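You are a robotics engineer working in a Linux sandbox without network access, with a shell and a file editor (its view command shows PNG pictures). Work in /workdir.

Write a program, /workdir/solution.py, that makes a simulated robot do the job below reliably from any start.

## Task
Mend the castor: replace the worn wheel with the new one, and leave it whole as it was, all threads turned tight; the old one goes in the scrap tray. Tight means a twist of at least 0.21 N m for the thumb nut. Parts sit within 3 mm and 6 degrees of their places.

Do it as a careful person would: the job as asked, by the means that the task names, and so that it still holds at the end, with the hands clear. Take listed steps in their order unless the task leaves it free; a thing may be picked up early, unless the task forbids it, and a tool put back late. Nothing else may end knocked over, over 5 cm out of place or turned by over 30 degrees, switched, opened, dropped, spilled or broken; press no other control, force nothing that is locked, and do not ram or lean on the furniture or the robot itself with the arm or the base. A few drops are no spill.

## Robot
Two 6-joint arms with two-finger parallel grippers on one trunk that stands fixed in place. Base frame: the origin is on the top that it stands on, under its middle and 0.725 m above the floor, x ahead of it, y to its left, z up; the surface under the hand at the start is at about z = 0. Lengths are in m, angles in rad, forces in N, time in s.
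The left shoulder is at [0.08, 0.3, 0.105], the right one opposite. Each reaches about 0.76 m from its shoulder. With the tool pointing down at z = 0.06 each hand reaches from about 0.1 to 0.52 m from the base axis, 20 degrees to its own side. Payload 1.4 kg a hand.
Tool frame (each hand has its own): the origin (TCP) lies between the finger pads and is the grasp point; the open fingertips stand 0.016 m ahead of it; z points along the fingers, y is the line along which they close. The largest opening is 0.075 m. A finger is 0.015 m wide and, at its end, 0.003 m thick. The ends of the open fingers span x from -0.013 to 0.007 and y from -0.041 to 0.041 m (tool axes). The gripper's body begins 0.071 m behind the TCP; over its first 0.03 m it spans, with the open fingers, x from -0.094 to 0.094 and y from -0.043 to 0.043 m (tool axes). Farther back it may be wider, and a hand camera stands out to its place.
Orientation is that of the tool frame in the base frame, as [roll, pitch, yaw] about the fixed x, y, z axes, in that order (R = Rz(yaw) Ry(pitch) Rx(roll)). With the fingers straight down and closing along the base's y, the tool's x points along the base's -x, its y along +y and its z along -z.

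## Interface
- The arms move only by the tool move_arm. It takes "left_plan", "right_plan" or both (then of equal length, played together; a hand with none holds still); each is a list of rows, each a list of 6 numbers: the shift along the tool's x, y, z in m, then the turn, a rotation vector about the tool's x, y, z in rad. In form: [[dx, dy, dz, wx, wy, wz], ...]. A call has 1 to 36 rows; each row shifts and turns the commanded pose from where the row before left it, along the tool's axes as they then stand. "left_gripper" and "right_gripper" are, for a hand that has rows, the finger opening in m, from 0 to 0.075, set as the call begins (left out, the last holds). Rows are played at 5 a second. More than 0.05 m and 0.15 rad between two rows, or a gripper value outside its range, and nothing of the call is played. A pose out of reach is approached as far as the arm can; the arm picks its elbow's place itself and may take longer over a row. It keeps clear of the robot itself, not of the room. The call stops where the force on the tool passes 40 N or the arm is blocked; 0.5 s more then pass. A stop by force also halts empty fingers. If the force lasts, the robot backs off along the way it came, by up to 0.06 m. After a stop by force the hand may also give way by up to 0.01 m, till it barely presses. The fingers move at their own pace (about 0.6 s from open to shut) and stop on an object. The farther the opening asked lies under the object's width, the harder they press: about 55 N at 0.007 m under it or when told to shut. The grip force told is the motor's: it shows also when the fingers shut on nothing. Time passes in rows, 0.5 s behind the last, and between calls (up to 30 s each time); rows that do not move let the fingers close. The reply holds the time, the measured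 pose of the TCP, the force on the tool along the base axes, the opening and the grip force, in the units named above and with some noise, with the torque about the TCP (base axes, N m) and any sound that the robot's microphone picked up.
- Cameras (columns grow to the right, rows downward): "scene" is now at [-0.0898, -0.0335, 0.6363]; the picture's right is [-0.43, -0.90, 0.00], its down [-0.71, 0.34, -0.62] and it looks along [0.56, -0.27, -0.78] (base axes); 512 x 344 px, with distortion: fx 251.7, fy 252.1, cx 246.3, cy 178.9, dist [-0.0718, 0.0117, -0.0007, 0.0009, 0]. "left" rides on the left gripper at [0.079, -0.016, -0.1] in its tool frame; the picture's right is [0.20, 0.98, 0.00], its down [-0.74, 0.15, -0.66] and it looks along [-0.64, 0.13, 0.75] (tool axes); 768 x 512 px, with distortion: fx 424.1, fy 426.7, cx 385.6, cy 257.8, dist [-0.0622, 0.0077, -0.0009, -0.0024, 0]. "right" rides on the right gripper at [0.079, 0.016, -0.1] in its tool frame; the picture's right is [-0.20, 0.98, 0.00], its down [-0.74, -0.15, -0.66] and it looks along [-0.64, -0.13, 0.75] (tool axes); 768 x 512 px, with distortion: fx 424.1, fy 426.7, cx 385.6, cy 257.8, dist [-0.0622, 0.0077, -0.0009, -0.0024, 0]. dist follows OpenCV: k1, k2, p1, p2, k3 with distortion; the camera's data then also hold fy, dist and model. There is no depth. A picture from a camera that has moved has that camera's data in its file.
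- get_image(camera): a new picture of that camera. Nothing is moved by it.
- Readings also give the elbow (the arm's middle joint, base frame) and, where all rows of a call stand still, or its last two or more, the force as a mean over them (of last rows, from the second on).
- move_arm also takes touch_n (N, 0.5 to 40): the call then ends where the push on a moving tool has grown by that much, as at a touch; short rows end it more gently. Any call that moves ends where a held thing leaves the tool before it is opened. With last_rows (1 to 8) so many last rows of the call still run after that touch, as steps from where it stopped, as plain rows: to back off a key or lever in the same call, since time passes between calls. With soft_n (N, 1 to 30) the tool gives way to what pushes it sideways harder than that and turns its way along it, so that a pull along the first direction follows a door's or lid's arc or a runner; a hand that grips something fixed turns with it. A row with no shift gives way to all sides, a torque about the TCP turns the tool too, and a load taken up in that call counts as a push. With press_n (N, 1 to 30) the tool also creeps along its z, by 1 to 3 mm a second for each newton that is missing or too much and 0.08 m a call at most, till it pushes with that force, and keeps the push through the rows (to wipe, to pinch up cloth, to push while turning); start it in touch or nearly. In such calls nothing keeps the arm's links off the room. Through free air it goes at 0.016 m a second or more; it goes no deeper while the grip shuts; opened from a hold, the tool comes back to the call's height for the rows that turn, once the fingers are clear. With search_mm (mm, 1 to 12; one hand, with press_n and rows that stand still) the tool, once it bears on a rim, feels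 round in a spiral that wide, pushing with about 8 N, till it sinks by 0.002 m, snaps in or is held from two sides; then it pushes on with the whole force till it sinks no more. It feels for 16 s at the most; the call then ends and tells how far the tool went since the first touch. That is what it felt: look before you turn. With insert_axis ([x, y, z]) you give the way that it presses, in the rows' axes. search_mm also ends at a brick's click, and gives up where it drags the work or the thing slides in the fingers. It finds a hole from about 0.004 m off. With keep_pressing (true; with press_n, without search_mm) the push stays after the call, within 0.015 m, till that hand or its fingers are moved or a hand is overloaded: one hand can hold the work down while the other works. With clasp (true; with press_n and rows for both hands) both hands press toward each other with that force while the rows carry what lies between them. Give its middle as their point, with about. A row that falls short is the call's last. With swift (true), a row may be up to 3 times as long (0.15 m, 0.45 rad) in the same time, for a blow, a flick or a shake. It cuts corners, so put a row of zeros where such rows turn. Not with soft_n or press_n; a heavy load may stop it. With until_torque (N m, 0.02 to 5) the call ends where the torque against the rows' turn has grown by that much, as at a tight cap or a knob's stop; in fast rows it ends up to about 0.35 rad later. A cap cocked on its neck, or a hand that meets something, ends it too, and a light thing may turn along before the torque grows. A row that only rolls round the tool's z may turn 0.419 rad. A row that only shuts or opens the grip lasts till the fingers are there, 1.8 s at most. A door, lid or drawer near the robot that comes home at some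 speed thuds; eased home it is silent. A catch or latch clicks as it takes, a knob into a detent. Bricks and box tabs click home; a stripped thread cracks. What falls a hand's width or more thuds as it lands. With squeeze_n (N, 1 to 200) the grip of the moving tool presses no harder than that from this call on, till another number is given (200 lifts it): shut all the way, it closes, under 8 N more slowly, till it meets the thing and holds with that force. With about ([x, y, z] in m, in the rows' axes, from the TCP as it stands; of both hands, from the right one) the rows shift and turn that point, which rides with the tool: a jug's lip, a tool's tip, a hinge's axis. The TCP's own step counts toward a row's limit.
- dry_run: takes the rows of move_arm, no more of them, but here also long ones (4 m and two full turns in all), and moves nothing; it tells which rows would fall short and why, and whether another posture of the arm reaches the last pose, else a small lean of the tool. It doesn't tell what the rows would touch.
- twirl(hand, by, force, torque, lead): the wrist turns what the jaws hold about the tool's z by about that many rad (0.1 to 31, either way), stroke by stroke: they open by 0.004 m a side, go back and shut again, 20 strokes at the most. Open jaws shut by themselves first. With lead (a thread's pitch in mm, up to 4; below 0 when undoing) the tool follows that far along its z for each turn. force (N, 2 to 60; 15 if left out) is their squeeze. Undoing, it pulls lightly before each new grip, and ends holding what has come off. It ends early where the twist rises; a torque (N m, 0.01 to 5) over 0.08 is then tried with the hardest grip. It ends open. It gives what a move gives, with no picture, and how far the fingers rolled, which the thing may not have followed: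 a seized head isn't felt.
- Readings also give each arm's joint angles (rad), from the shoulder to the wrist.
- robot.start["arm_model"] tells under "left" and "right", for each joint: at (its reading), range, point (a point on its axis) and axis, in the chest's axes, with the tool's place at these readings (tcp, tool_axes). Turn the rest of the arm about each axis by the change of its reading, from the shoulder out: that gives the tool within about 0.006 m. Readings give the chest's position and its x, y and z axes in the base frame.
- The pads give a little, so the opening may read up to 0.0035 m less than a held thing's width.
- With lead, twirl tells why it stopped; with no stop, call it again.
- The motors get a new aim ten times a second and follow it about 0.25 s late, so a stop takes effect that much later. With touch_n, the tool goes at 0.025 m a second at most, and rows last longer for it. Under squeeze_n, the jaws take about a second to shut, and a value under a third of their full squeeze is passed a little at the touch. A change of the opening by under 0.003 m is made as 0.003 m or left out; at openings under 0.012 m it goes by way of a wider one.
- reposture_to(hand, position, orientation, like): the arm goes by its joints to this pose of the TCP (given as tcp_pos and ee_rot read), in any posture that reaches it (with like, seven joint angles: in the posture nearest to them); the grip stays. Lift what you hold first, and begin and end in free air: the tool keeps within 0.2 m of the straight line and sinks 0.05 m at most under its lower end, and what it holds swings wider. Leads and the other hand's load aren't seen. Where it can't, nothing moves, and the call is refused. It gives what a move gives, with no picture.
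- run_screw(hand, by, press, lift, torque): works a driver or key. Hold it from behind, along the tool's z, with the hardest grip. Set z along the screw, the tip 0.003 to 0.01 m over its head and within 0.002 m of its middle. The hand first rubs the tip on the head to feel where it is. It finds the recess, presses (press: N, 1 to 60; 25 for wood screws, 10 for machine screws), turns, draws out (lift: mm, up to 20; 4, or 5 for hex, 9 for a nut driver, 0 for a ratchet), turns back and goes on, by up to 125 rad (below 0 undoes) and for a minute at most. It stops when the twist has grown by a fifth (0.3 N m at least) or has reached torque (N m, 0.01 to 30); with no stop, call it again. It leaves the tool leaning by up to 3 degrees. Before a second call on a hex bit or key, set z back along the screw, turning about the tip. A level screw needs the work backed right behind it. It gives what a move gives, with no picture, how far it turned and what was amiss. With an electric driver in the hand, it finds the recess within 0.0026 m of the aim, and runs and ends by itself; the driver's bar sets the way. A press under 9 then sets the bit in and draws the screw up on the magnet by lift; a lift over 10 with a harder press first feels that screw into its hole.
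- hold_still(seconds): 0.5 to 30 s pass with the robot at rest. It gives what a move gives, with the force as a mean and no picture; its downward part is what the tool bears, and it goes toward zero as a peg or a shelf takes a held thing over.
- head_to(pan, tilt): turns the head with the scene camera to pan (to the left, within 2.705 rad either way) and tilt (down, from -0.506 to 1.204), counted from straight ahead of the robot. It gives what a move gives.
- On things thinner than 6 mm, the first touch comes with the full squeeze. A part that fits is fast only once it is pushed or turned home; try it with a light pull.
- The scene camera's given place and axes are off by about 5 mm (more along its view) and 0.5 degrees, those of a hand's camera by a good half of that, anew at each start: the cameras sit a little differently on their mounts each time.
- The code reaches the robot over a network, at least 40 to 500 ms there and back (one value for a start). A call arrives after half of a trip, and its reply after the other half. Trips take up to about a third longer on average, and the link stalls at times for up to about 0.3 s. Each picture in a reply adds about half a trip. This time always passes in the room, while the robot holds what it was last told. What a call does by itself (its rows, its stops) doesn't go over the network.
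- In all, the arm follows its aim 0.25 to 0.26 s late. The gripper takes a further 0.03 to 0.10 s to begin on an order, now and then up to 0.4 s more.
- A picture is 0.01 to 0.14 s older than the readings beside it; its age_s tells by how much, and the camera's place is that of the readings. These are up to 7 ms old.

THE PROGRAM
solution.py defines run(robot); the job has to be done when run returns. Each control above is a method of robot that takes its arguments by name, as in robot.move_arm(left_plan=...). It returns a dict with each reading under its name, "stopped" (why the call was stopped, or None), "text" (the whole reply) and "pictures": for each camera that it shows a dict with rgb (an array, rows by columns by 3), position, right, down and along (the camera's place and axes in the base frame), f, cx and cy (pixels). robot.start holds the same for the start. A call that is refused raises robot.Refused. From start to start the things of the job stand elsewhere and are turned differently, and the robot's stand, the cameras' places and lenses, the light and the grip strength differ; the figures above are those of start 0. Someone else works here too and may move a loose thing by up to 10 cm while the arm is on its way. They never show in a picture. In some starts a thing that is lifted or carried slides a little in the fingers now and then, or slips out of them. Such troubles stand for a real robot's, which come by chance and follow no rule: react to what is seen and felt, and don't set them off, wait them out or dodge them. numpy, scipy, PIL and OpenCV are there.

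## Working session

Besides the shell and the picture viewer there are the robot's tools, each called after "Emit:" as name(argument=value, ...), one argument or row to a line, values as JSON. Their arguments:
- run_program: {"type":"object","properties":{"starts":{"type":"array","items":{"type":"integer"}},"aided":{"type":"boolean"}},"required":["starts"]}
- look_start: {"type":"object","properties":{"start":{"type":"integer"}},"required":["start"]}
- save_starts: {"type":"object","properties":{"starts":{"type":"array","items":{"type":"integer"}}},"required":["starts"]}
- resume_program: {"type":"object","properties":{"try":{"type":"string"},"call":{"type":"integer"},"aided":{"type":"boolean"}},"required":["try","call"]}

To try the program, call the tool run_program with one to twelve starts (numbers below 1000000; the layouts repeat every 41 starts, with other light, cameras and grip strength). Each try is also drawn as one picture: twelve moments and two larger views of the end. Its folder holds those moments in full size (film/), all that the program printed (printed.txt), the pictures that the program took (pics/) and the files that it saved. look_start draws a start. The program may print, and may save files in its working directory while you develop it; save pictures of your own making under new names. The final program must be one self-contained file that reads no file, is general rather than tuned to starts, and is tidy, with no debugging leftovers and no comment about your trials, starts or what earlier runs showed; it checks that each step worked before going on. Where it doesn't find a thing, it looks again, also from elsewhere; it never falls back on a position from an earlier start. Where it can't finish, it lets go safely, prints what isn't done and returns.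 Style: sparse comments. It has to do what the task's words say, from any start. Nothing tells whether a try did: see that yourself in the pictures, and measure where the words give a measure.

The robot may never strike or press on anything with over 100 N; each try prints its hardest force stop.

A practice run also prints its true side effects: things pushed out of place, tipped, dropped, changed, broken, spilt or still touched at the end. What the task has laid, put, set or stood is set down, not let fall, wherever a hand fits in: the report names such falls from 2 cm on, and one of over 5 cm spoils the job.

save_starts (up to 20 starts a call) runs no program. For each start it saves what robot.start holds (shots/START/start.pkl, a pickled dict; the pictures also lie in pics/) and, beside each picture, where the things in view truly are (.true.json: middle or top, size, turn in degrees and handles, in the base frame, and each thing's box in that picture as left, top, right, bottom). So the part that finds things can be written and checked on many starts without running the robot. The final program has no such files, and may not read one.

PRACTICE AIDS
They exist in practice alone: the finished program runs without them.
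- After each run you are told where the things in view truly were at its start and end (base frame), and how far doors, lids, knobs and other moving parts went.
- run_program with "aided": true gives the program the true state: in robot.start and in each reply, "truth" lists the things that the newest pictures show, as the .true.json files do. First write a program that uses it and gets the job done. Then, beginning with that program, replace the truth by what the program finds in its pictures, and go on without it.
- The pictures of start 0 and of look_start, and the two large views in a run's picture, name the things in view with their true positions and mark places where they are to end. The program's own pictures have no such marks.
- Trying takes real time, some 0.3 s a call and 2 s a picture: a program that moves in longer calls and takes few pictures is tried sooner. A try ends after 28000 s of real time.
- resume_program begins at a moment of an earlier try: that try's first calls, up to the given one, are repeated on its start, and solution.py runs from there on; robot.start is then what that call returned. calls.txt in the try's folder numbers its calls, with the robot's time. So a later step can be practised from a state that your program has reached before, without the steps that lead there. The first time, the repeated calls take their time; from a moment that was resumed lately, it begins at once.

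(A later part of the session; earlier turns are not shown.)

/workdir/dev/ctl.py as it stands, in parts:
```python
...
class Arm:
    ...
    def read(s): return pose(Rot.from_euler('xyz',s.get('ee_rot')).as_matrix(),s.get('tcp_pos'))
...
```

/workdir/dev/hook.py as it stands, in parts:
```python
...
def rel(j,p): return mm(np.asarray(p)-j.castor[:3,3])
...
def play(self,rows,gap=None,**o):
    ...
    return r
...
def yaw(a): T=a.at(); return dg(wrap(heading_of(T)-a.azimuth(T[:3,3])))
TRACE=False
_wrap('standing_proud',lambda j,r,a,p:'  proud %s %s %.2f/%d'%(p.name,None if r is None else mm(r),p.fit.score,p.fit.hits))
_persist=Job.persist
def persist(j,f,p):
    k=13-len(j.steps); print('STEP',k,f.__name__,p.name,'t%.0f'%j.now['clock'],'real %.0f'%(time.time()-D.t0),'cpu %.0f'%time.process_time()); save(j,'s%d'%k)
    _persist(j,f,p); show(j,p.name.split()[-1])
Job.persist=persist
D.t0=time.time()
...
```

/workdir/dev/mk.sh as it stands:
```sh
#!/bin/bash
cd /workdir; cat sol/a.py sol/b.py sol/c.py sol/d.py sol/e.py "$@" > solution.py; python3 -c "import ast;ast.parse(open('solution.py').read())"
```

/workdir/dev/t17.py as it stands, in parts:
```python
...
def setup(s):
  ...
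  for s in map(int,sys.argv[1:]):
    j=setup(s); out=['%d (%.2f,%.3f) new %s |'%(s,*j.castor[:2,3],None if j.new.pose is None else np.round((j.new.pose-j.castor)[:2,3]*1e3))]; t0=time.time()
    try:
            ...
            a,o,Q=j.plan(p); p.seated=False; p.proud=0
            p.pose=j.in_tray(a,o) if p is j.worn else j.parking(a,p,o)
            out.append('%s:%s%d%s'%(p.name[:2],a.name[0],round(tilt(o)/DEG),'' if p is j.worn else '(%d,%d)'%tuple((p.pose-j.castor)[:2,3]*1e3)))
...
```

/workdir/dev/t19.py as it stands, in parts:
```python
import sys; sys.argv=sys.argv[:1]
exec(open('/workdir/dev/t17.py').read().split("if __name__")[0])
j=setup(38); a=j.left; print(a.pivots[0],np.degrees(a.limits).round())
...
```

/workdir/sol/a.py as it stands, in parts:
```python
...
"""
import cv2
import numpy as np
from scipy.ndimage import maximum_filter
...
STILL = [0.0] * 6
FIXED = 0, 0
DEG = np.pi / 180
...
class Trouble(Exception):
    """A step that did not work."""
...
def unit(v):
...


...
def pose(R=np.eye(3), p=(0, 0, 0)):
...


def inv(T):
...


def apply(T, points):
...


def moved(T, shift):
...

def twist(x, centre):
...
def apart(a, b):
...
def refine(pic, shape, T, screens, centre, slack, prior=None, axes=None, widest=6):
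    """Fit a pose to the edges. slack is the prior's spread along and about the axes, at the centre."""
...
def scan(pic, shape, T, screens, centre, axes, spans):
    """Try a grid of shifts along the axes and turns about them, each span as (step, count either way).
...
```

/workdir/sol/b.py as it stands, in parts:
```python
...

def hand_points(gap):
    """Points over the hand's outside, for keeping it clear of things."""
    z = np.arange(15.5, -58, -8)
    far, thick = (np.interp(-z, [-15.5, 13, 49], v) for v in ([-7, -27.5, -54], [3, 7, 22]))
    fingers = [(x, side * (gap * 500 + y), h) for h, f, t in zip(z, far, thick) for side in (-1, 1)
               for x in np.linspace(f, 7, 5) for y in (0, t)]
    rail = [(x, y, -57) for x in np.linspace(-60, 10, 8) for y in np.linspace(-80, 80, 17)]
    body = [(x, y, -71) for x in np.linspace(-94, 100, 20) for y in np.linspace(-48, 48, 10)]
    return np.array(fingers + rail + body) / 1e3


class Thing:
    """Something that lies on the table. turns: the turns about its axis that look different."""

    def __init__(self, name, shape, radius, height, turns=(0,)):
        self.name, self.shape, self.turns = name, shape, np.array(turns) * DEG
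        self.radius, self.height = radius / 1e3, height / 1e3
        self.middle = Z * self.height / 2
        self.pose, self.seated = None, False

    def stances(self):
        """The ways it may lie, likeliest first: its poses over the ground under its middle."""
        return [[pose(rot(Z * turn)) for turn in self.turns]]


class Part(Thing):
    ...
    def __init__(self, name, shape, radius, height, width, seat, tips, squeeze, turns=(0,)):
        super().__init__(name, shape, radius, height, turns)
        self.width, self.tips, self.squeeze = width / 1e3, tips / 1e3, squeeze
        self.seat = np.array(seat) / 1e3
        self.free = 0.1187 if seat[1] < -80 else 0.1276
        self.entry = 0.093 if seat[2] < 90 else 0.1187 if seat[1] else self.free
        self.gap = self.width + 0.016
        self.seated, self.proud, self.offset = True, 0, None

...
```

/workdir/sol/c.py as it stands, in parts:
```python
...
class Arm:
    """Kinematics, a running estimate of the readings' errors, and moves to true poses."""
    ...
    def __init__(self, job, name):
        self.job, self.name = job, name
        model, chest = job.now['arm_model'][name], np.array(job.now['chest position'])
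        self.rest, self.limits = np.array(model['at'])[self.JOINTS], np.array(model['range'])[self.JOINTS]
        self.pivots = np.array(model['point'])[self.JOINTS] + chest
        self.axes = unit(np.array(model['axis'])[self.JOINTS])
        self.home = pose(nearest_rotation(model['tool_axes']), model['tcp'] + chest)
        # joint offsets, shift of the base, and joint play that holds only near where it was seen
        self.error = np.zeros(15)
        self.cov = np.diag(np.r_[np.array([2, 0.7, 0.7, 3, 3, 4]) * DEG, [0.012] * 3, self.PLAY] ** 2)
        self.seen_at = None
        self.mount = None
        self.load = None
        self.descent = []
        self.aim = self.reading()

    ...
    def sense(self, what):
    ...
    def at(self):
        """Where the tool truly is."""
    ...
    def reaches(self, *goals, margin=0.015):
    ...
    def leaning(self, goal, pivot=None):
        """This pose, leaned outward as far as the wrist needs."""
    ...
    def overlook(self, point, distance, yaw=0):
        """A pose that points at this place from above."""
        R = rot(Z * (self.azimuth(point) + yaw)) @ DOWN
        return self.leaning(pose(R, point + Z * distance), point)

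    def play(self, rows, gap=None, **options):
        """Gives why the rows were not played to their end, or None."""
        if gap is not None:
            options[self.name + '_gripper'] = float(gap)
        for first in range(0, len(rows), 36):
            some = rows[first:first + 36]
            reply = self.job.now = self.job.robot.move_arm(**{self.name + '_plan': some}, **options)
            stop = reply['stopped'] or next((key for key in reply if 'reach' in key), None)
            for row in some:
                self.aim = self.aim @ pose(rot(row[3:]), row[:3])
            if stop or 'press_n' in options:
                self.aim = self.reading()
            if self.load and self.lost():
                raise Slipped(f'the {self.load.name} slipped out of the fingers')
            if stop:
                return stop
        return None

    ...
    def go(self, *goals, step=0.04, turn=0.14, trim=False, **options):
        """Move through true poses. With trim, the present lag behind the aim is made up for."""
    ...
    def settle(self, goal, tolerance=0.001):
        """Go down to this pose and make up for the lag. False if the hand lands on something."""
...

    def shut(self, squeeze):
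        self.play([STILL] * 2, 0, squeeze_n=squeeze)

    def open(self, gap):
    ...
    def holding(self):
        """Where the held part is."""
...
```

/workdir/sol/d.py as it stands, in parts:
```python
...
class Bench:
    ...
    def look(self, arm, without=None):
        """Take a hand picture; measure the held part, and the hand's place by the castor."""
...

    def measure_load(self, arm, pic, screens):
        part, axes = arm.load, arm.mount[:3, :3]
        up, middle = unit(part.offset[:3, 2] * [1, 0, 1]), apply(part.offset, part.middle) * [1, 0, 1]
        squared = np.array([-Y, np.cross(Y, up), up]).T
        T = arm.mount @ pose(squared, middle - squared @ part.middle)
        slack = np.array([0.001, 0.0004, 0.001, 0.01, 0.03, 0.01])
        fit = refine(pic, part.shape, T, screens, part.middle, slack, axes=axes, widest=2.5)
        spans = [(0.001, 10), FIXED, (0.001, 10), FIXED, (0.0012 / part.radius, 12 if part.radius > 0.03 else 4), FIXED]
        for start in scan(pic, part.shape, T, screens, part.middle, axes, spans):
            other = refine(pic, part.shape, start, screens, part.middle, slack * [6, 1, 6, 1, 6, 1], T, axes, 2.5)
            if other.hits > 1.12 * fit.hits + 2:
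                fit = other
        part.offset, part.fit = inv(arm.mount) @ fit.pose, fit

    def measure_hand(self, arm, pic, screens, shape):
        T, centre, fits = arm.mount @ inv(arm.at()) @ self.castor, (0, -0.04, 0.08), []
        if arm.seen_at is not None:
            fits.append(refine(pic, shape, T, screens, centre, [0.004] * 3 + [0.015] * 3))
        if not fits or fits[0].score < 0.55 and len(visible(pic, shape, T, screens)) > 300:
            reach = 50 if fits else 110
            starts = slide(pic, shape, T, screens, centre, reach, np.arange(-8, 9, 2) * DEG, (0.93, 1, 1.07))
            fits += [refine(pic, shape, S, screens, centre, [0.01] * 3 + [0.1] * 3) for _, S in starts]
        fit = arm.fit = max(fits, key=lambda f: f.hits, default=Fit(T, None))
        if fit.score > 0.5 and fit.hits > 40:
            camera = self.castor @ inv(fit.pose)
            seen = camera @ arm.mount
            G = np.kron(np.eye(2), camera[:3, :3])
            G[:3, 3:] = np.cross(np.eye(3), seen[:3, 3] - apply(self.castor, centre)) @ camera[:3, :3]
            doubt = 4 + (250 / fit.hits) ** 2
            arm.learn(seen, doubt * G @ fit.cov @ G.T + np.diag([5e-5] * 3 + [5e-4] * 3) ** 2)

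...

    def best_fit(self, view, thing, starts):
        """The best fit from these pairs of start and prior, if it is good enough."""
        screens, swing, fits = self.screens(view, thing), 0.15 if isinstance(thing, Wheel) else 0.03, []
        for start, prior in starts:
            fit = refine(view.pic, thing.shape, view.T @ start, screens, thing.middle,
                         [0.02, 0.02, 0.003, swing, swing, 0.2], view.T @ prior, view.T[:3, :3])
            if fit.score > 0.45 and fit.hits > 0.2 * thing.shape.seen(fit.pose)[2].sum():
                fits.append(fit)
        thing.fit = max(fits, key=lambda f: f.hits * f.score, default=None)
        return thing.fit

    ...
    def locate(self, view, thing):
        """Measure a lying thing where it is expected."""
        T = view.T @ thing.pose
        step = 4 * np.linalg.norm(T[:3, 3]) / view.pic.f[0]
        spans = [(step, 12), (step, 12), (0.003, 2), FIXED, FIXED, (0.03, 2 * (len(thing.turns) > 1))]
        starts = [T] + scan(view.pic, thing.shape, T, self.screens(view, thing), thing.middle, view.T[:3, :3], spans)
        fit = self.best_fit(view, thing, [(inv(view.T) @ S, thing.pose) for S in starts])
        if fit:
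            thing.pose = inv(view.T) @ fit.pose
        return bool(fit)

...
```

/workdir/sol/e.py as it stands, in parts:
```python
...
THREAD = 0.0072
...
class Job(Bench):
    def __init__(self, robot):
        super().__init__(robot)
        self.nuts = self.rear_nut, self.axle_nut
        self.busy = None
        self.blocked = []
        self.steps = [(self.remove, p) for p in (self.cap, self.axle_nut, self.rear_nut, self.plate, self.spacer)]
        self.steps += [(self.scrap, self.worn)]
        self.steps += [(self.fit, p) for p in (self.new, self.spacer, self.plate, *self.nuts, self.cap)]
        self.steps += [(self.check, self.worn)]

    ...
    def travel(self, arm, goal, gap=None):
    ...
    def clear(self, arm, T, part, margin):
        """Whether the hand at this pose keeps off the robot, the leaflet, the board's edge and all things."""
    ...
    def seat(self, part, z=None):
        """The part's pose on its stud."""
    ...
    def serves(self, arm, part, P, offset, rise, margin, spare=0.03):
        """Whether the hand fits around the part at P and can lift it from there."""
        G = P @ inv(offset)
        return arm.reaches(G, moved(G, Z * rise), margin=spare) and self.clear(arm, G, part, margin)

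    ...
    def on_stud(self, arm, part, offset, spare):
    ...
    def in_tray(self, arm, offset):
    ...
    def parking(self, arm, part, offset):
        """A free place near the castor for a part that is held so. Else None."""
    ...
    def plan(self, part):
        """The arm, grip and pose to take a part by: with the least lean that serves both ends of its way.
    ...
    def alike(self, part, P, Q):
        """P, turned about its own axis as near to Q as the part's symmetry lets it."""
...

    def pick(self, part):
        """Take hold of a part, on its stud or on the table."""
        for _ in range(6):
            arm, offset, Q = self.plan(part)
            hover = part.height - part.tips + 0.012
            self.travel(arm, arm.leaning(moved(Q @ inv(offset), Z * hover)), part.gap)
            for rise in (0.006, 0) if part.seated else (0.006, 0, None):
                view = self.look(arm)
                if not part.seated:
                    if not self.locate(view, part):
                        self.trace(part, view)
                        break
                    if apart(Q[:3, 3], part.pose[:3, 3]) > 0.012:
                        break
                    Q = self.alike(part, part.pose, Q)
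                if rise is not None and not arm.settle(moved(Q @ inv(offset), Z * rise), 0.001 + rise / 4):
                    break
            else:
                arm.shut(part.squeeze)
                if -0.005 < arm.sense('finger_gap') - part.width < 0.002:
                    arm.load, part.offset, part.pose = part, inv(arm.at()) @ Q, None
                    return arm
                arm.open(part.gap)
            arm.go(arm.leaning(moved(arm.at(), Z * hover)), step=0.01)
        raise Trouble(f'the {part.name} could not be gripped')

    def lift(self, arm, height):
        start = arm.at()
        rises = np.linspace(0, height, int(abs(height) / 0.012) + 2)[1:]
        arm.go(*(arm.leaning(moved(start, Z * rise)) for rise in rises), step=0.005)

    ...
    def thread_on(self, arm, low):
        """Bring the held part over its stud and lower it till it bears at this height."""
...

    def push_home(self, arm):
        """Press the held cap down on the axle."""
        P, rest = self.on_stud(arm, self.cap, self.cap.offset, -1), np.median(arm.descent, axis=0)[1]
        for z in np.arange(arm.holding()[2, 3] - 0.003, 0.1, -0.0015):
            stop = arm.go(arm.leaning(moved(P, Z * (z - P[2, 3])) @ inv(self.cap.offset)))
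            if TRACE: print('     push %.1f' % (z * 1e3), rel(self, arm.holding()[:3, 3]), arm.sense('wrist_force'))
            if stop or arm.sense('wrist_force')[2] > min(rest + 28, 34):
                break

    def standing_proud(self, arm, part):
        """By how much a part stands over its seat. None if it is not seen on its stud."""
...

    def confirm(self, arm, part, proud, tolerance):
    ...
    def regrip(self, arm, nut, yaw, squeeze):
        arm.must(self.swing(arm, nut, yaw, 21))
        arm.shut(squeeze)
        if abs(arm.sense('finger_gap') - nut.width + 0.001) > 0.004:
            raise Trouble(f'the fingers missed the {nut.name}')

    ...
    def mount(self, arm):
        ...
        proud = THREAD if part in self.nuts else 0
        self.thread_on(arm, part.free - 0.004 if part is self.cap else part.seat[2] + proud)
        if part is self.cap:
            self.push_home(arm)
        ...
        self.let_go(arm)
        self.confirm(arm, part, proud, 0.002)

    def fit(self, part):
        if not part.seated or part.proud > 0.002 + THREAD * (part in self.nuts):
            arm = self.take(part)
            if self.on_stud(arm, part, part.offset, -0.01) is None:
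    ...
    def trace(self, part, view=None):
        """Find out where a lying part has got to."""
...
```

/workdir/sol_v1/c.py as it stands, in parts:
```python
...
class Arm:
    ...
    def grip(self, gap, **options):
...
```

```bash
cd /workdir && cp -r sol sol_v2 && python3 - <<'E'
import re
def sub(f,a,b,n=1):
    s=open(f).read(); assert s.count(a)>=1,(f,a); open(f,'w').write(s.replace(a,b) if n==0 else s.replace(a,b,n))
s=open('sol/b.py').read()
a=s.index('def hand_points'); b=s.index('class Thing')
s=s[:a]+'''def hand_points(gap):
    """Points over the hand's outside, for keeping it clear of things."""
    z = np.arange(15.5, -71, -6.5)
    far = np.interp(-z, [-15.5, 4, 15, 26, 35, 41, 45, 50], [-7, -20, -30, -40, -50, -60, -70, -95])
    thick = np.interp(-z, [-15.5, 13, 49], [3, 7, 23])
    fingers = [(x, side * (gap * 500 + y), h) for h, f, t in zip(z, far, thick) for side in (-1, 1)
               for x in np.linspace(f, 7, 3 + int(-f / 14)) for y in (0, t)]
    body = [(x, y, -71) for x in np.linspace(-94, 100, 20) for y in np.linspace(-48, 48, 10)]
    return np.array(fingers + body) / 1e3


'''+s[b:]
open('sol/b.py','w').write(s)
sub('sol/b.py',"self.seated, self.proud, self.offset = True, 0, None","self.seated, self.proud = True, 0\n        self.offset = self.gripped = None")
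sub('sol/c.py',"""        return self.leaning(pose(R, point + Z * distance), point)""","""        return self.leaning(pose(R, point + Z * distance), point if apart(point, self.pivots[0]) > 0.22 else None)""")
sub('sol/c.py',"""    def shut(self, squeeze):
        self.play([STILL] * 2, 0, squeeze_n=squeeze)
""","""    def grip(self, part, squeeze):
        \"\"\"Shut the fingers. Tells whether they hold something as wide as this part.\"\"\"
        for _ in range(3):
            self.play([STILL] * 2, 0, squeeze_n=squeeze)
            if self.sense('finger_gap') < part.width + 0.001:
                break
        return -0.005 < self.sense('finger_gap') - part.width < 0.003
""")
sub('sol/c.py',"""            stop = reply['stopped'] or""","""            self.snapped |= 'snap' in reply['text'].partition('heard')[2].partition('\\n')[0]
            stop = reply['stopped'] or""")
sub('sol/c.py',"""        self.load = None
        self.descent = []""","""        self.load = None
        self.snapped = False
        self.descent = []""")
s=open('sol/d.py').read()
a=s.index('    def measure_load'); b=s.index('    def measure_hand')
s=s[:a]+'''    def measure_load(self, arm, pic, screens):
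        """Measure the held part. Unless it has clearly slid, it stays near where it was gripped."""
        part = arm.load
        up, middle = unit(part.gripped[:3, 2] * [1, 0, 1]), apply(part.gripped, part.middle) * [1, 0, 1]
        squared = np.array([-Y, np.cross(Y, up), up]).T
        T = arm.mount @ pose(squared, middle - squared @ part.middle)
        axes, slack = T[:3, :3], np.array([0.0004, 0.0004, 0.0004, 0.03, 0.01, 0.01])
        fit = refine(pic, part.shape, T, screens, part.middle, slack, widest=2.5)
        swings = 0.0012 / part.radius, 12 if part.radius > 0.03 else 4
        spans = [FIXED, (0.001, 6), (0.001, 12), swings, FIXED, FIXED]
        for start in scan(pic, part.shape, T, screens, part.middle, axes, spans):
            other = refine(pic, part.shape, start, screens, part.middle, slack * [1, 1, 15, 6, 1, 1], T, axes, 2.5)
            if other.hits > 1.15 * fit.hits + 3:
                fit = other
                part.gripped = inv(arm.mount) @ fit.pose
        part.offset, part.fit = inv(arm.mount) @ fit.pose, fit

'''+s[b:]
open('sol/d.py','w').write(s)
sub('sol/d.py',"def best_fit(self, view, thing, starts):","def best_fit(self, view, thing, starts, widths=(6,)):")
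sub('sol/d.py',"""        for start, prior in starts:
            fit = refine(view.pic, thing.shape, view.T @ start, screens, thing.middle,
                         [0.02, 0.02, 0.003, swing, swing, 0.2], view.T @ prior, view.T[:3, :3])""","""        for (start, prior), widest in product(starts, widths):
            fit = refine(view.pic, thing.shape, view.T @ start, screens, thing.middle,
                         [0.02, 0.02, 0.003, swing, swing, 0.2], view.T @ prior, view.T[:3, :3], widest)""")
sub('sol/d.py',"thing.pose) for S in starts])","thing.pose) for S in starts], (2.5, 6))")
sub('sol/a.py',"import cv2\n","from itertools import product\n\nimport cv2\n")
# job
sub('sol/e.py',"        self.blocked = []\n","        self.blocked, self.failed = [], []\n")
sub('sol/e.py',"""        return arm.reaches(G, moved(G, Z * rise), margin=spare) and self.clear(arm, G, part, margin)""","""        if any(apart(G[:3, 3], F[:3, 3]) < 0.012 and np.abs(G - F).max() < 0.12 for F in self.failed):
            return False
        return arm.reaches(G, moved(G, Z * rise), margin=spare) and self.clear(arm, G, part, margin)""")
s=open('sol/e.py').read()
a=s.index('    def pick'); b=s.index('    def lift')
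s=s[:a]+'''    def pick(self, part):
        """Take hold of a part, on its stud or on the table."""
        self.failed = []
        for _ in range(6):
            arm, offset, Q = self.plan(part)
            hover = part.height - part.tips + 0.012
            self.travel(arm, arm.leaning(moved(Q @ inv(offset), Z * hover)), part.gap)
            for rise in (0.006, 0) if part.seated else (0.006, 0, None):
                view = self.look(arm)
                if not part.seated:
                    if not self.locate(view, part):
                        self.trace(part, view)
                        break
                    if apart(Q[:3, 3], part.pose[:3, 3]) > 0.012:
                        break
                    Q = self.alike(part, part.pose, Q)
                if rise is not None and not arm.settle(moved(Q @ inv(offset), Z * rise), 0.001 + rise / 4):
                    self.failed.append(Q @ inv(offset))
                    break
            else:
                if arm.grip(part, part.squeeze):
                    arm.load, part.pose, self.failed = part, None, []
                    part.offset = part.gripped = inv(arm.at()) @ Q
                    return arm
                arm.open(part.gap)
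            if self.busy is arm:
                self.lift(arm, hover)
        raise Trouble(f'the {part.name} could not be gripped')

'''+s[b:]
a=s.index('    def push_home'); b=s.index('    def standing_proud')
s=s[:a]+'''    def push_home(self, arm):
        """Press the held cap down on the axle till it snaps on."""
        P, rest = self.on_stud(arm, self.cap, self.cap.offset, -1), np.median(arm.descent, axis=0)[1]
        for z in np.arange(arm.holding()[2, 3] - 0.003, 0.085, -0.0015):
            stop = arm.go(arm.leaning(moved(P, Z * (z - P[2, 3])) @ inv(self.cap.offset)))
            if TRACE: print('     push %.1f' % (z * 1e3), rel(self, arm.holding()[:3, 3]), arm.sense('wrist_force'))
            if stop or arm.sense('wrist_force')[2] > min(rest + (16 if arm.snapped else 30), 36):
                break

'''+s[b:]
open('sol/e.py','w').write(s)
sub('sol/e.py',"""        arm.shut(squeeze)
        if abs(arm.sense('finger_gap') - nut.width + 0.001) > 0.004:
""","""        if not arm.grip(nut, squeeze):
""")
sub('sol/e.py',"""        self.thread_on(arm, part.free - 0.004 if part is self.cap else part.seat[2] + proud)
""","""        arm.snapped = False
        self.thread_on(arm, part.seat[2] + (0.002 if part is self.cap else proud))
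""")
sub('sol/e.py',"""        self.confirm(arm, part, proud, 0.002)

    def fit(self, part):
        if not part.seated or part.proud > 0.002 + THREAD * (part in self.nuts):
""","""        self.confirm(arm, part, proud, 0.0005 if part is self.cap and not arm.snapped else 0.002)

    def fit(self, part):
        if not part.seated or part is self.cap or part.proud > 0.002 + THREAD * (part in self.nuts):
""")
sub('dev/hook.py',"TRACE=False","TRACE=False\n_grip=Arm.grip\ndef grip(a,p,s):\n    r=_grip(a,p,s)\n    if not r: print('   GRIP gap',a.sense('finger_gap'))\n    return r\nArm.grip=grip")
E
grep -n "shut(" sol/*.py; python3 - <<'E'
import re
s=open('/workdir/dev/t17.py').read()
s=s.replace("p.pose=j.in_tray(a,o) if p is j.worn else j.parking(a,p,o)","p.pose=j.in_tray(a,o) if p is j.worn else j.parking(a,p,o); p.pose=twist(np.r_[rng.normal(0,.002,2),0,0,0,rng.normal(0,.04)],p.pose[:3,3])@p.pose")
s=s.replace("j=setup(s); out","j=setup(s); rng=np.random.default_rng(s+int(time.time()))\n    for a in j.arms: a.error[:9]=rng.normal(0,1,9)*np.r_[np.array([1,.5,.5,2,2,3])*DEG,[.005]*3]\n    out")
open('/workdir/dev/t17.py','w').write(s)
E
(python3 dev/t17.py 0 1 3 4 5 6 17 34 37 38 > /tmp/o1.txt &  python3 dev/t17.py 2 7 9 10 14 18 21 22 24 31 > /tmp/o2.txt; wait); cat /tmp/o1.txt /tmp/o2.txt
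```

```text
0 (0.30,-0.115) new [  8. 157.] | ca:r0(-144,0) ax:r0(-148,78) re:r0(-143,-359) si:r0(-149,179) sp:r0(86,-180) wo:r9 | ne:r9 sp:r0 si:r0 re:r0 ax:r0 ca:r0 11s
1 (0.25,0.035) new [-15. 353.] | ca:l9(-20,122) ax:l9(69,101) re:r6(-145,-142) si:l12(49,178) sp:l9(-148,58) wo:r18 | ne:l15 sp:l9 si:l12 re:r6 ax:l9 ca:l9 10s
3 (0.30,-0.015) new [-43. 396.] | ca:r9(-126,-81) ax:r9(-146,1) re:r3(89,-202) si:r6(-34,137) sp:r9(-182,-39) wo:r15 | ne:l18 sp:r9 si:r6 re:r3 ax:r9 ca:r9 11s
4 (0.25,-0.015) new [-36. 386.] | ca:r9(-126,-98) ax:r9(-19,121) re:r3(92,-198) si:r6(53,123) sp:r9(-159,121) wo:r15 | ne:l15 sp:l9 si:r6 re:r3 ax:l9 ca:r9 10s
5 (0.30,0.085) new [  2. 428.] | ca:l9(-73,100) ax:l9(-148,42) re:r12(-146,-137) si:l15(-180,-20) sp:l9(0,122) wo:r24 | ne:l15 sp:l9 si:l15 re:r12 ax:l9 ca:l9 9s
6 (0.30,0.085) new [-17. 471.] | ca:l9(-75,101) ax:l9(-145,39) re:r9(-145,-141) si:l15(-178,-19) sp:l9(0,119) wo:r24 | ne:l15 sp:l9 si:l15 re:r9 ax:l9 ca:l9 10s
17 (0.30,-0.065) new [  5. 437.] | ca:r6(-144,-42) ax:r6(-145,43) re:r0(87,-199) si:r3(-19,120) sp:r6(88,79) wo:r12 | ne:l18 sp:r6 si:r3 re:r0 ax:r6 ca:r6 10s
34 (0.25,-0.065) new [  2. 434.] | ca:r9(-146,-41) ax:r9(-17,121) re:r6(88,-197) si:r12(69,144) sp:r9(-56,159) wo:r15 | ne:l18 sp:r9 si:r12 re:r6 ax:r9 ca:r9 12s
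37 (0.30,0.035) new [-47. 340.] | ca:l6(-38,120) ax:l9(-144,43) re:r6(-149,-122) si:l12(32,140) sp:l9(-129,98) wo:r18 | ne:l12 sp:l9 si:l12 re:r6 ax:l9 ca:l6 11s
38 (0.25,-0.065) new [-46. 408.] | ca:r6(-147,-40) ax:r6(-18,120) re:r0(86,-199) si:r3(87,98) sp:r6(13,162) wo:r12 | ne:l15 sp:r6 si:r3 re:r0 ax:r6 ca:r6 12s
2 (0.30,-0.115) new [-38. 155.] | ca:r6(-146,0) ax:r6(69,101) re:r3(-143,79) si:r12(-164,181) sp:r6(70,-201) wo:r15 | ne:r15 sp:r6 si:r12 re:r3 ax:r6 ca:r6 12s
7 (0.30,0.085) new [-58. 298.] | ca:l6(-75,100) ax:l6(2,118) re:r6(-142,-141) si:l9(-148,0) sp:l6(70,103) wo:r18 | ne:l12 sp:l6 si:l9 re:r6 ax:l6 ca:l6 8s
9 (0.30,0.085) new [-68. 291.] | ca:l6(-70,102) ax:l6(17,121) re:r9(-147,-144) si:l12(-144,2) sp:l6(71,98) wo:r21 | ne:l12 sp:l6 si:l12 re:r9 ax:l6 ca:l6 9s
10 (0.30,-0.015) new [-77. 217.] | ca:r12(-128,-61) ax:r12(-146,18) re:r6(86,-201) si:r12(-162,120) sp:r12(-20,117) wo:r18 | ne:l21 sp:r12 si:r12 re:r6 ax:r12 ca:r12 14s
14 (0.25,0.035) new [-52. 413.] | ca:l6(-20,121) ax:l6(70,98) re:r0(-146,-136) si:l9(-148,59) sp:l6(55,158) wo:r12 | ne:l12 sp:l6 si:r3 re:r0 ax:l6 ca:l6 9s
18 (0.30,-0.015) new [-69. 468.] | ca:r12(-127,-59) ax:r12(-149,17) re:r6(86,-197) si:r12(-26,141) sp:r12(-200,-80) wo:r18 | ne:l18 sp:r12 si:r12 re:r6 ax:l12 ca:r12 12s
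21 (0.30,0.085) new [-104.  289.] | ca:l3(-72,102) ax:l3(14,121) re:r9(-146,-140) si:l6(-147,1) sp:l3(71,103) wo:r21 | ne:l9 sp:l3 si:l6 re:r9 ax:l3 ca:l3 8s
22 (0.25,0.035) new [-18. 362.] | ca:l3(-18,118) ax:l3(71,101) re:r3(-146,-140) si:l6(-143,58) sp:l3(50,161) wo:r15 | ne:l9 sp:l3 si:l6 re:r3 ax:l3 ca:l3 8s
24 (0.30,-0.115) new [-37. 146.] | ca:r3(-144,-18) ax:r3(-144,63) re:r0(88,80) si:r3(-163,160) sp:r3(69,138) wo:r12 | ne:r12 sp:r3 si:r3 re:r0 ax:r3 ca:r3 10s
31 (0.30,-0.115) new [-20. 468.] | ca:r3(-146,0) ax:r3(-18,123) re:r0(-149,77) si:r3(86,100) sp:r3(-57,158) wo:r12 | ne:l24 sp:r3 si:r3 re:r0 ax:r3 ca:r3 13s
```

```bash
cd /workdir && dev/mk.sh dev/hook.py
```

```text
(no output)
```

Emit:
run_program(
  starts=[43,45,46,48,51,55,58,59,62,72,75,78],
  aided=true,
)

```text
start 43: the program ran to its end; ended at 1195 s after 723 calls; force stops 0; side effects: none; picture: runs/029_start43/film.png
truly, at the start (base frame, m): new wheel middle [0.262, 0.04, 0.031], turned 178.0 degrees; side plate middle [0.3, -0.159, 0.099], turned -90.0 degrees; thumb nut middle [0.3, -0.203, 0.111], turned -90.0 degrees; thumb nut middle [0.3, -0.115, 0.111], turned -90.0 degrees; yellow axle cap middle [0.3, -0.115, 0.126], turned -90.0 degrees; worn wheel middle [0.3, -0.115, 0.059], turned -90.0 degrees; castor fork in its holder middle [0.3, -0.178, 0.068], turned -90.0 degrees; scrap tray middle [0.31, -0.45, 0.023], turned -90.0 degrees; repair board middle [0.32, -0.115, 0.005], turned -90.0 degrees; yut throwing stick middle [0.43, 0.582, 0.046], turned -90.0 degrees; yut throwing stick middle [0.43, 0.614, 0.046], turned -90.0 degrees; castor leaflet middle [0.563, 0.008, 0.133], turned -92.0 degrees; game tray middle [0.43, 0.63, 0.05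], turned -180.0 degrees; new year envelope middle [0.65, 0.65, 0.036], its own corners [[0.597, 0.564, 0.035], [0.687, 0.556, 0.035], [0.703, 0.736, 0.035], [0.613, 0.744, 0.035]], 100% lying open
truly, at the end (base frame, m): new wheel middle [0.3, -0.116, 0.059], turned 156.0 degrees; white spacer middle [0.3, -0.116, 0.087], turned -89.0 degrees; side plate middle [0.299, -0.16, 0.099], turned -90.0 degrees; thumb nut middle [0.3, -0.204, 0.111], turned 34.0 degrees; thumb nut middle [0.3, -0.116, 0.111], turned 41.0 degrees; yellow axle cap middle [0.3, -0.116, 0.126], turned -87.0 degrees; worn wheel middle [0.307, -0.449, 0.035], turned -154.0 degrees; scrap tray top [0.31, -0.45, 0.013], turned -90.0 degrees; scrap tray middle [0.31, -0.45, 0.023], turned -90.0 degrees; castor fork in its holder middle [0.3, -0.178, 0.068], turned -90.0 degrees; repair board middle [0.32, -0.115, 0.005], turned -90.0 degrees; yut throwing stick middle [0.43, 0.614, 0.046], turned -90.0 degrees; game tray middle [0.43, 0.63, 0.05], turned -180.0 degrees; yut throwing stick middle [0.43, 0.646, 0.046], turned -90.0 degrees; yut throwing stick middle [0.43, 0.678, 0.046], turned -90.0 degrees
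truly, parts that move: ginger sweet carton back flap turns from 0 (shut) to 108 (open) degrees: 106 at the start, 106 to 106 on the way, 106 at the end
ue grew by the amount asked; the commanded pose is now the measured one []
   ! stopped in row 11 (right hand): the torque grew by the amount asked; the commanded pose is now the measured one []
  lift None -> [  0.2  -0.1 145.8] F [-1.2 -1.1 -1.6]
L85 r t1132 sc 0.74/486 inn [0.8 0.  0.1] 0.2 tcp [  1.1  -0.1 145.9]
  proud axle nut 0.0 0.77/51
     truth thumb nut [  0. -89. 111.] 34.0 0
     truth thumb nut [  0.  -1. 111.] 41.0 0
STEP 11 fit cap t1132 real 1024 cpu 92
SAVED s11 1131.6
PLAN cap right lean 3.0 at [-146.3  -18.    -0.9] yaw 60.0
L86 r t1139 sc 0.73/53 inn [-0.2 -0.6 -0.9] 0.3 tcp [-144.9  -21.7   42.1]
  loc   cap 0.88/41 at [-145.8  -16.8   -1.7] tilt [0.1 0. ] hd 120.7
L87 r t1142 sc 0.76/41 inn [1.1 0.4 0.4] 0.3 tcp [-144.3  -17.7   21.6]
  loc   cap 0.84/38 at [-145.7  -16.2   -1.6] tilt [0.1 0.2] hd 120.6
L88 r t1146 sc 0.74/40 inn [ 0.1 -0.1 -0.1] 0.1 tcp [-144.6  -19.6   16. ]
  loc   cap 0.84/38 at [-145.6  -16.6   -1.6] tilt [0.8 0.4] hd 120.5
  picked gap 17.2 off [-1.2  0.1 17.3]
L89 r t1149 sc 0.73/41 inn [0.5 0.  0.1] 0.1 tcp [-144.1  -18.1   15.9] | cap 0.92/22 off [-1.6 -0.2 17.1] at [-144.9  -16.    -1.2] tilt [-0.4  0. ]
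  lift None -> [-143.8  -17.9   17.5] F [-0.4 -0.7 -2. ]
L90 r t1158 sc 0.74/473 inn [-0.2  1.   1. ] 0.5 tcp [ -3.1  -2.1 160.3] | cap 0.90/22 off [-1.4 -0.2 17.2] at [ -1.4  -0.9 143.2] tilt [ 0.1 -0.2]
  lower True -> [  0.5   0.5 131.3] F [1.6 1.2 0.5]
L91 r t1164 sc 0.73/444 inn [-0.2 -0.2 -0.2] 0.1 tcp [ -1.4  -0.9 148.2] | cap 0.88/21 off [-1.4 -0.2 17.2] at [  0.3   0.2 131.1] tilt [0.4 0.1]
  lower True -> [ -0.1   0.5 124.5] F [2.4 1.  0.9]
  lower True -> [  0.    0.5 119.4] F [3.7 2.5 2.9]
   ! None ['heard: snap']
  lower False -> [  0.7  -0.2 116.8] F [ 2.7  3.  15.1]
  lift None -> [ -2.4  -0.3 158.5] F [-3.1 -2.  -1.9]
L92 r t1183 sc 0.75/500 inn [-0.5  0.6  0.2] 0.1 tcp [ -2.8   0.3 158.8]
  proud cap 0.5 0.91/42
     truth yellow axle cap [  0.  -1. 126.] -87.0 0
STEP 12 check worn wheel t1183 real 1067 cpu 96
SAVED s12 1182.8
L93 r t1188 sc 0.98/63 inn [-0.7 -0.3 -0.2] 0.3 tcp [ -18.9 -320.6  180.8]
  loc   worn wheel 0.87/475 at [   3.2 -332.3   15.2] tilt [0.5 0.1] hd -27.2
L94 r t1190 sc 0.98/62 inn [ 0.  -0.1  0. ] 0.1 tcp [ -17.4 -320.2  181.8]
  loc   scrap tray 0.82/83 at [   6.6 -333.2    8.5] tilt [ 0.8 -1.6] hd 89.4
     truth new wheel [ 0. -1. 59.] 156.0 0
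     truth worn wheel [   7. -334.   35.] -154.0 0
The castor has its new wheel, and the worn one is in the scrap tray.

start 45: the program ran to its end; ended at 1193 s after 733 calls; force stops 0; side effects: none; picture: runs/029_start45/film.png
truly, at the start (base frame, m): new wheel middle [0.214, 0.371, 0.031], turned 69.0 degrees; side plate middle [0.25, -0.059, 0.099], turned -90.0 degrees; thumb nut middle [0.25, -0.103, 0.111], turned -90.0 degrees; thumb nut middle [0.25, -0.015, 0.111], turned -90.0 degrees; yellow axle cap middle [0.25, -0.015, 0.126], turned -90.0 degrees; worn wheel middle [0.25, -0.015, 0.059], turned -90.0 degrees; scrap tray top [0.26, -0.35, 0.013], turned -90.0 degrees; scrap tray middle [0.26, -0.35, 0.023], turned -90.0 degrees; castor leaflet middle [0.547, -0.106, 0.133], turned -90.0 degrees; castor fork in its holder middle [0.25, -0.078, 0.068], turned -90.0 degrees; repair board middle [0.27, -0.015, 0.005], turned -90.0 degrees; yut throwing stick middle [0.38, 0.682, 0.046], turned -90.0 degrees; yut throwing stick middle [0.38, 0.714, 0.046], turned -90.0 degrees; game tray middle [0.38, 0.73, 0.05], turned -180.0 degrees
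truly, at the end (base frame, m): new wheel middle [0.249, -0.015, 0.059], turned 49.0 degrees; side plate middle [0.249, -0.06, 0.099], turned -90.0 degrees; thumb nut middle [0.249, -0.103, 0.111], turned -117.0 degrees; thumb nut middle [0.249, -0.015, 0.111], turned -26.0 degrees; yellow axle cap middle [0.249, -0.015, 0.126], turned -91.0 degrees; worn wheel middle [0.26, -0.35, 0.035], turned -160.0 degrees; scrap tray top [0.26, -0.35, 0.013], turned -90.0 degrees; scrap tray middle [0.26, -0.35, 0.023], turned -90.0 degrees; castor fork in its holder middle [0.249, -0.078, 0.068], turned -90.0 degrees; ginger sweet carton back flap middle [0.315, -0.645, 0.215], turned to 106.0 degrees (shut 0.0, open 108.0); repair board middle [0.27, -0.015, 0.005], turned -90.0 degrees; yut throwing stick middle [0.38, 0.682, 0.046], turned -90.0 degrees; castor leaflet middle [0.547, -0.106, 0.133], turned -90.0 degrees; yut throwing stick middle [0.38, 0.714, 0.046], turned -90.0 degrees; game tray middle [0.38, 0.73, 0.05], turned -180.0 degrees; ginger sweet bag middle [0.314, -0.782, 0.132], turned 0.0 degrees
truly, parts that move: ginger sweet carton back flap turns from 0 (shut) to 108 (open) degrees: 106 at the start, 106 to 106 on the way, 106 at the end; ginger sweet carton left flap turns from 0 (shut) to 108 (open) degrees: 100 at the start, 100 to 100 on the way, 100 at the end
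  1.5   2.5 146.5]
  proud axle nut 0.2 0.87/58
     truth thumb nut [  0. -88. 111.] -117.0 0
     truth thumb nut [  0.   0. 111.] -26.0 0
STEP 11 fit cap t1129 real 1057 cpu 95
SAVED s11 1128.7
PLAN cap right lean 6.0 at [-144.8  -58.7    0.4] yaw 0.0
L85 r t1134 sc 0.60/120 inn [-1.1  0.9  1.2] 0.2 tcp [-145.5  -60.3   44.7]
  loc   cap 0.90/41 at [-143.9  -58.    -0.1] tilt [ 0.4 -0.2] hd 77.4
L86 r t1137 sc 0.50/82 inn [0. 0. 0.] 0.0 tcp [-144.5  -61.5   24.7]
  loc   cap 0.91/42 at [-144.8  -57.7    0.2] tilt [ 0.4 -0.2] hd 77.7
L87 r t1140 sc 0.56/78 inn [ 0.7 -2.9 -0.9] 0.6 tcp [-144.3  -63.    17. ]
  loc   cap 0.93/43 at [-144.4  -60.7   -0.6] tilt [0.3 0.1] hd 77.7
  picked gap 17.1 off [ 0.4  1.1 17.8]
L88 r t1143 sc 0.54/78 inn [ 0.1 -0.5 -0.8] 0.1 tcp [-143.5  -62.7   16.4] | cap 0.94/22 off [ 0.3 -0.3 17.5] at [-142.9  -61.4   -1.1] tilt [-0.1  0.3]
  lift None -> [-142.5  -62.2   18.4] F [-0.2 -1.1 -1. ]
L89 r t1150 sc 0.72/439 inn [ 0.1  0.3 -0.1] 0.3 tcp [ -1.2  -1.7 160.2] | cap 0.94/22 off [ 0.2 -0.3 17.6] at [ -0.1  -0.6 142.7] tilt [0.2 0.1]
  lower True -> [  0.   -0.2 131.4] F [3.4 3.6 1.2]
L90 r t1156 sc 0.71/424 inn [-0.1 -0.1 -0.1] 0.1 tcp [ -1.1  -1.3 148.9] | cap 0.93/22 off [ 0.2 -0.3 17.6] at [ -0.1  -0.3 131.3] tilt [0.4 0.3]
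  lower True -> [ -0.6  -0.3 125.8] F [2.4 2.9 7.2]
  lower False -> [ -0.2  -0.3 125.2] F [0.8 2.2 9.7]
  lift None -> [ -0.2   1.2 132.3] F [-2.9 -3.8 -2.3]
L91 r t1164 sc 0.72/416 inn [ 0.8 -0.3  0.4] 0.2 tcp [ -0.4  -0.3 150.3] | cap 0.94/22 off [ 0.2 -0.3 17.6] at [  0.6   0.9 132.7] tilt [ 0.  -0.2]
  lower True -> [  0.7   0.4 124.3] F [1.9 3.7 3. ]
  lower True -> [  0.6   0.6 119.3] F [4.2 4.4 3.6]
  lower False -> [  1.4   0.3 118.2] F [ 1.8  3.6 10.8]
   ! None ['heard: snap']
  lift None -> [  1.3  -0.4 159.5] F [-3.1 -5.1 -3.8]
L92 r t1183 sc 0.74/452 inn [-0.5  0.6  0.7] 0.2 tcp [  0.8   0.1 160.1]
  proud cap 0.0 0.87/40
     truth yellow axle cap [  0.   0. 126.] -91.0 0
STEP 12 check worn wheel t1183 real 1103 cpu 99
SAVED s12 1183.3
L93 r t1188 sc 0.89/92 inn [0.6 1.4 1.1] 0.5 tcp [ -18.4 -325.2  180.6]
  loc   worn wheel 0.84/469 at [   8.1 -334.9   11.5] tilt [0.6 0.6] hd -13.3
L94 r t1190 sc 0.89/90 inn [0.6 0.6 0.2] 0.1 tcp [ -18.2 -326.5  180.9]
  loc   scrap tray 0.94/94 at [   9.  -333.8    5.1] tilt [0.7 0.5] hd 89.6
     truth new wheel [ 0.  0. 59.] 49.0 0
     truth worn wheel [  11. -335.   35.] -160.0 0
The castor has its new wheel, and the worn one is in the scrap tray.

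start 46: the program ran to its end; ended at 1181 s after 716 calls; force stops 0; side effects: none; picture: runs/029_start46/film.png
truly, at the start (base frame, m): new wheel middle [0.302, 0.513, 0.031], turned 99.0 degrees; side plate middle [0.3, 0.041, 0.099], turned -90.0 degrees; thumb nut middle [0.3, -0.003, 0.111], turned -90.0 degrees; thumb nut middle [0.3, 0.085, 0.111], turned -90.0 degrees; yellow axle cap middle [0.3, 0.085, 0.126], turned -90.0 degrees; worn wheel middle [0.3, 0.085, 0.059], turned -90.0 degrees; scrap tray top [0.31, -0.25, 0.013], turned -90.0 degrees; scrap tray middle [0.31, -0.25, 0.023], turned -90.0 degrees; castor leaflet middle [0.574, 0.189, 0.133], turned -85.0 degrees; repair board middle [0.32, 0.085, 0.005], turned -90.0 degrees; ginger sweet carton back flap middle [0.365, -0.545, 0.215], turned to 106.0 degrees (shut 0.0, open 108.0); castor fork in its holder middle [0.3, 0.022, 0.068], turned -90.0 degrees; ginger sweet carton middle [0.365, -0.68, 0.125], turned 0.0 degrees; ginger sweet bag middle [0.364, -0.682, 0.132], turned 0.0 degrees; ginger sweet carton right flap middle [0.454, -0.68, 0.216], turned to 98.0 degrees (shut 0.0, open 108.0); ginger sweet carton left flap middle [0.274, -0.68, 0.216], turned to 100.0 degrees (shut 0.0, open 108.0)
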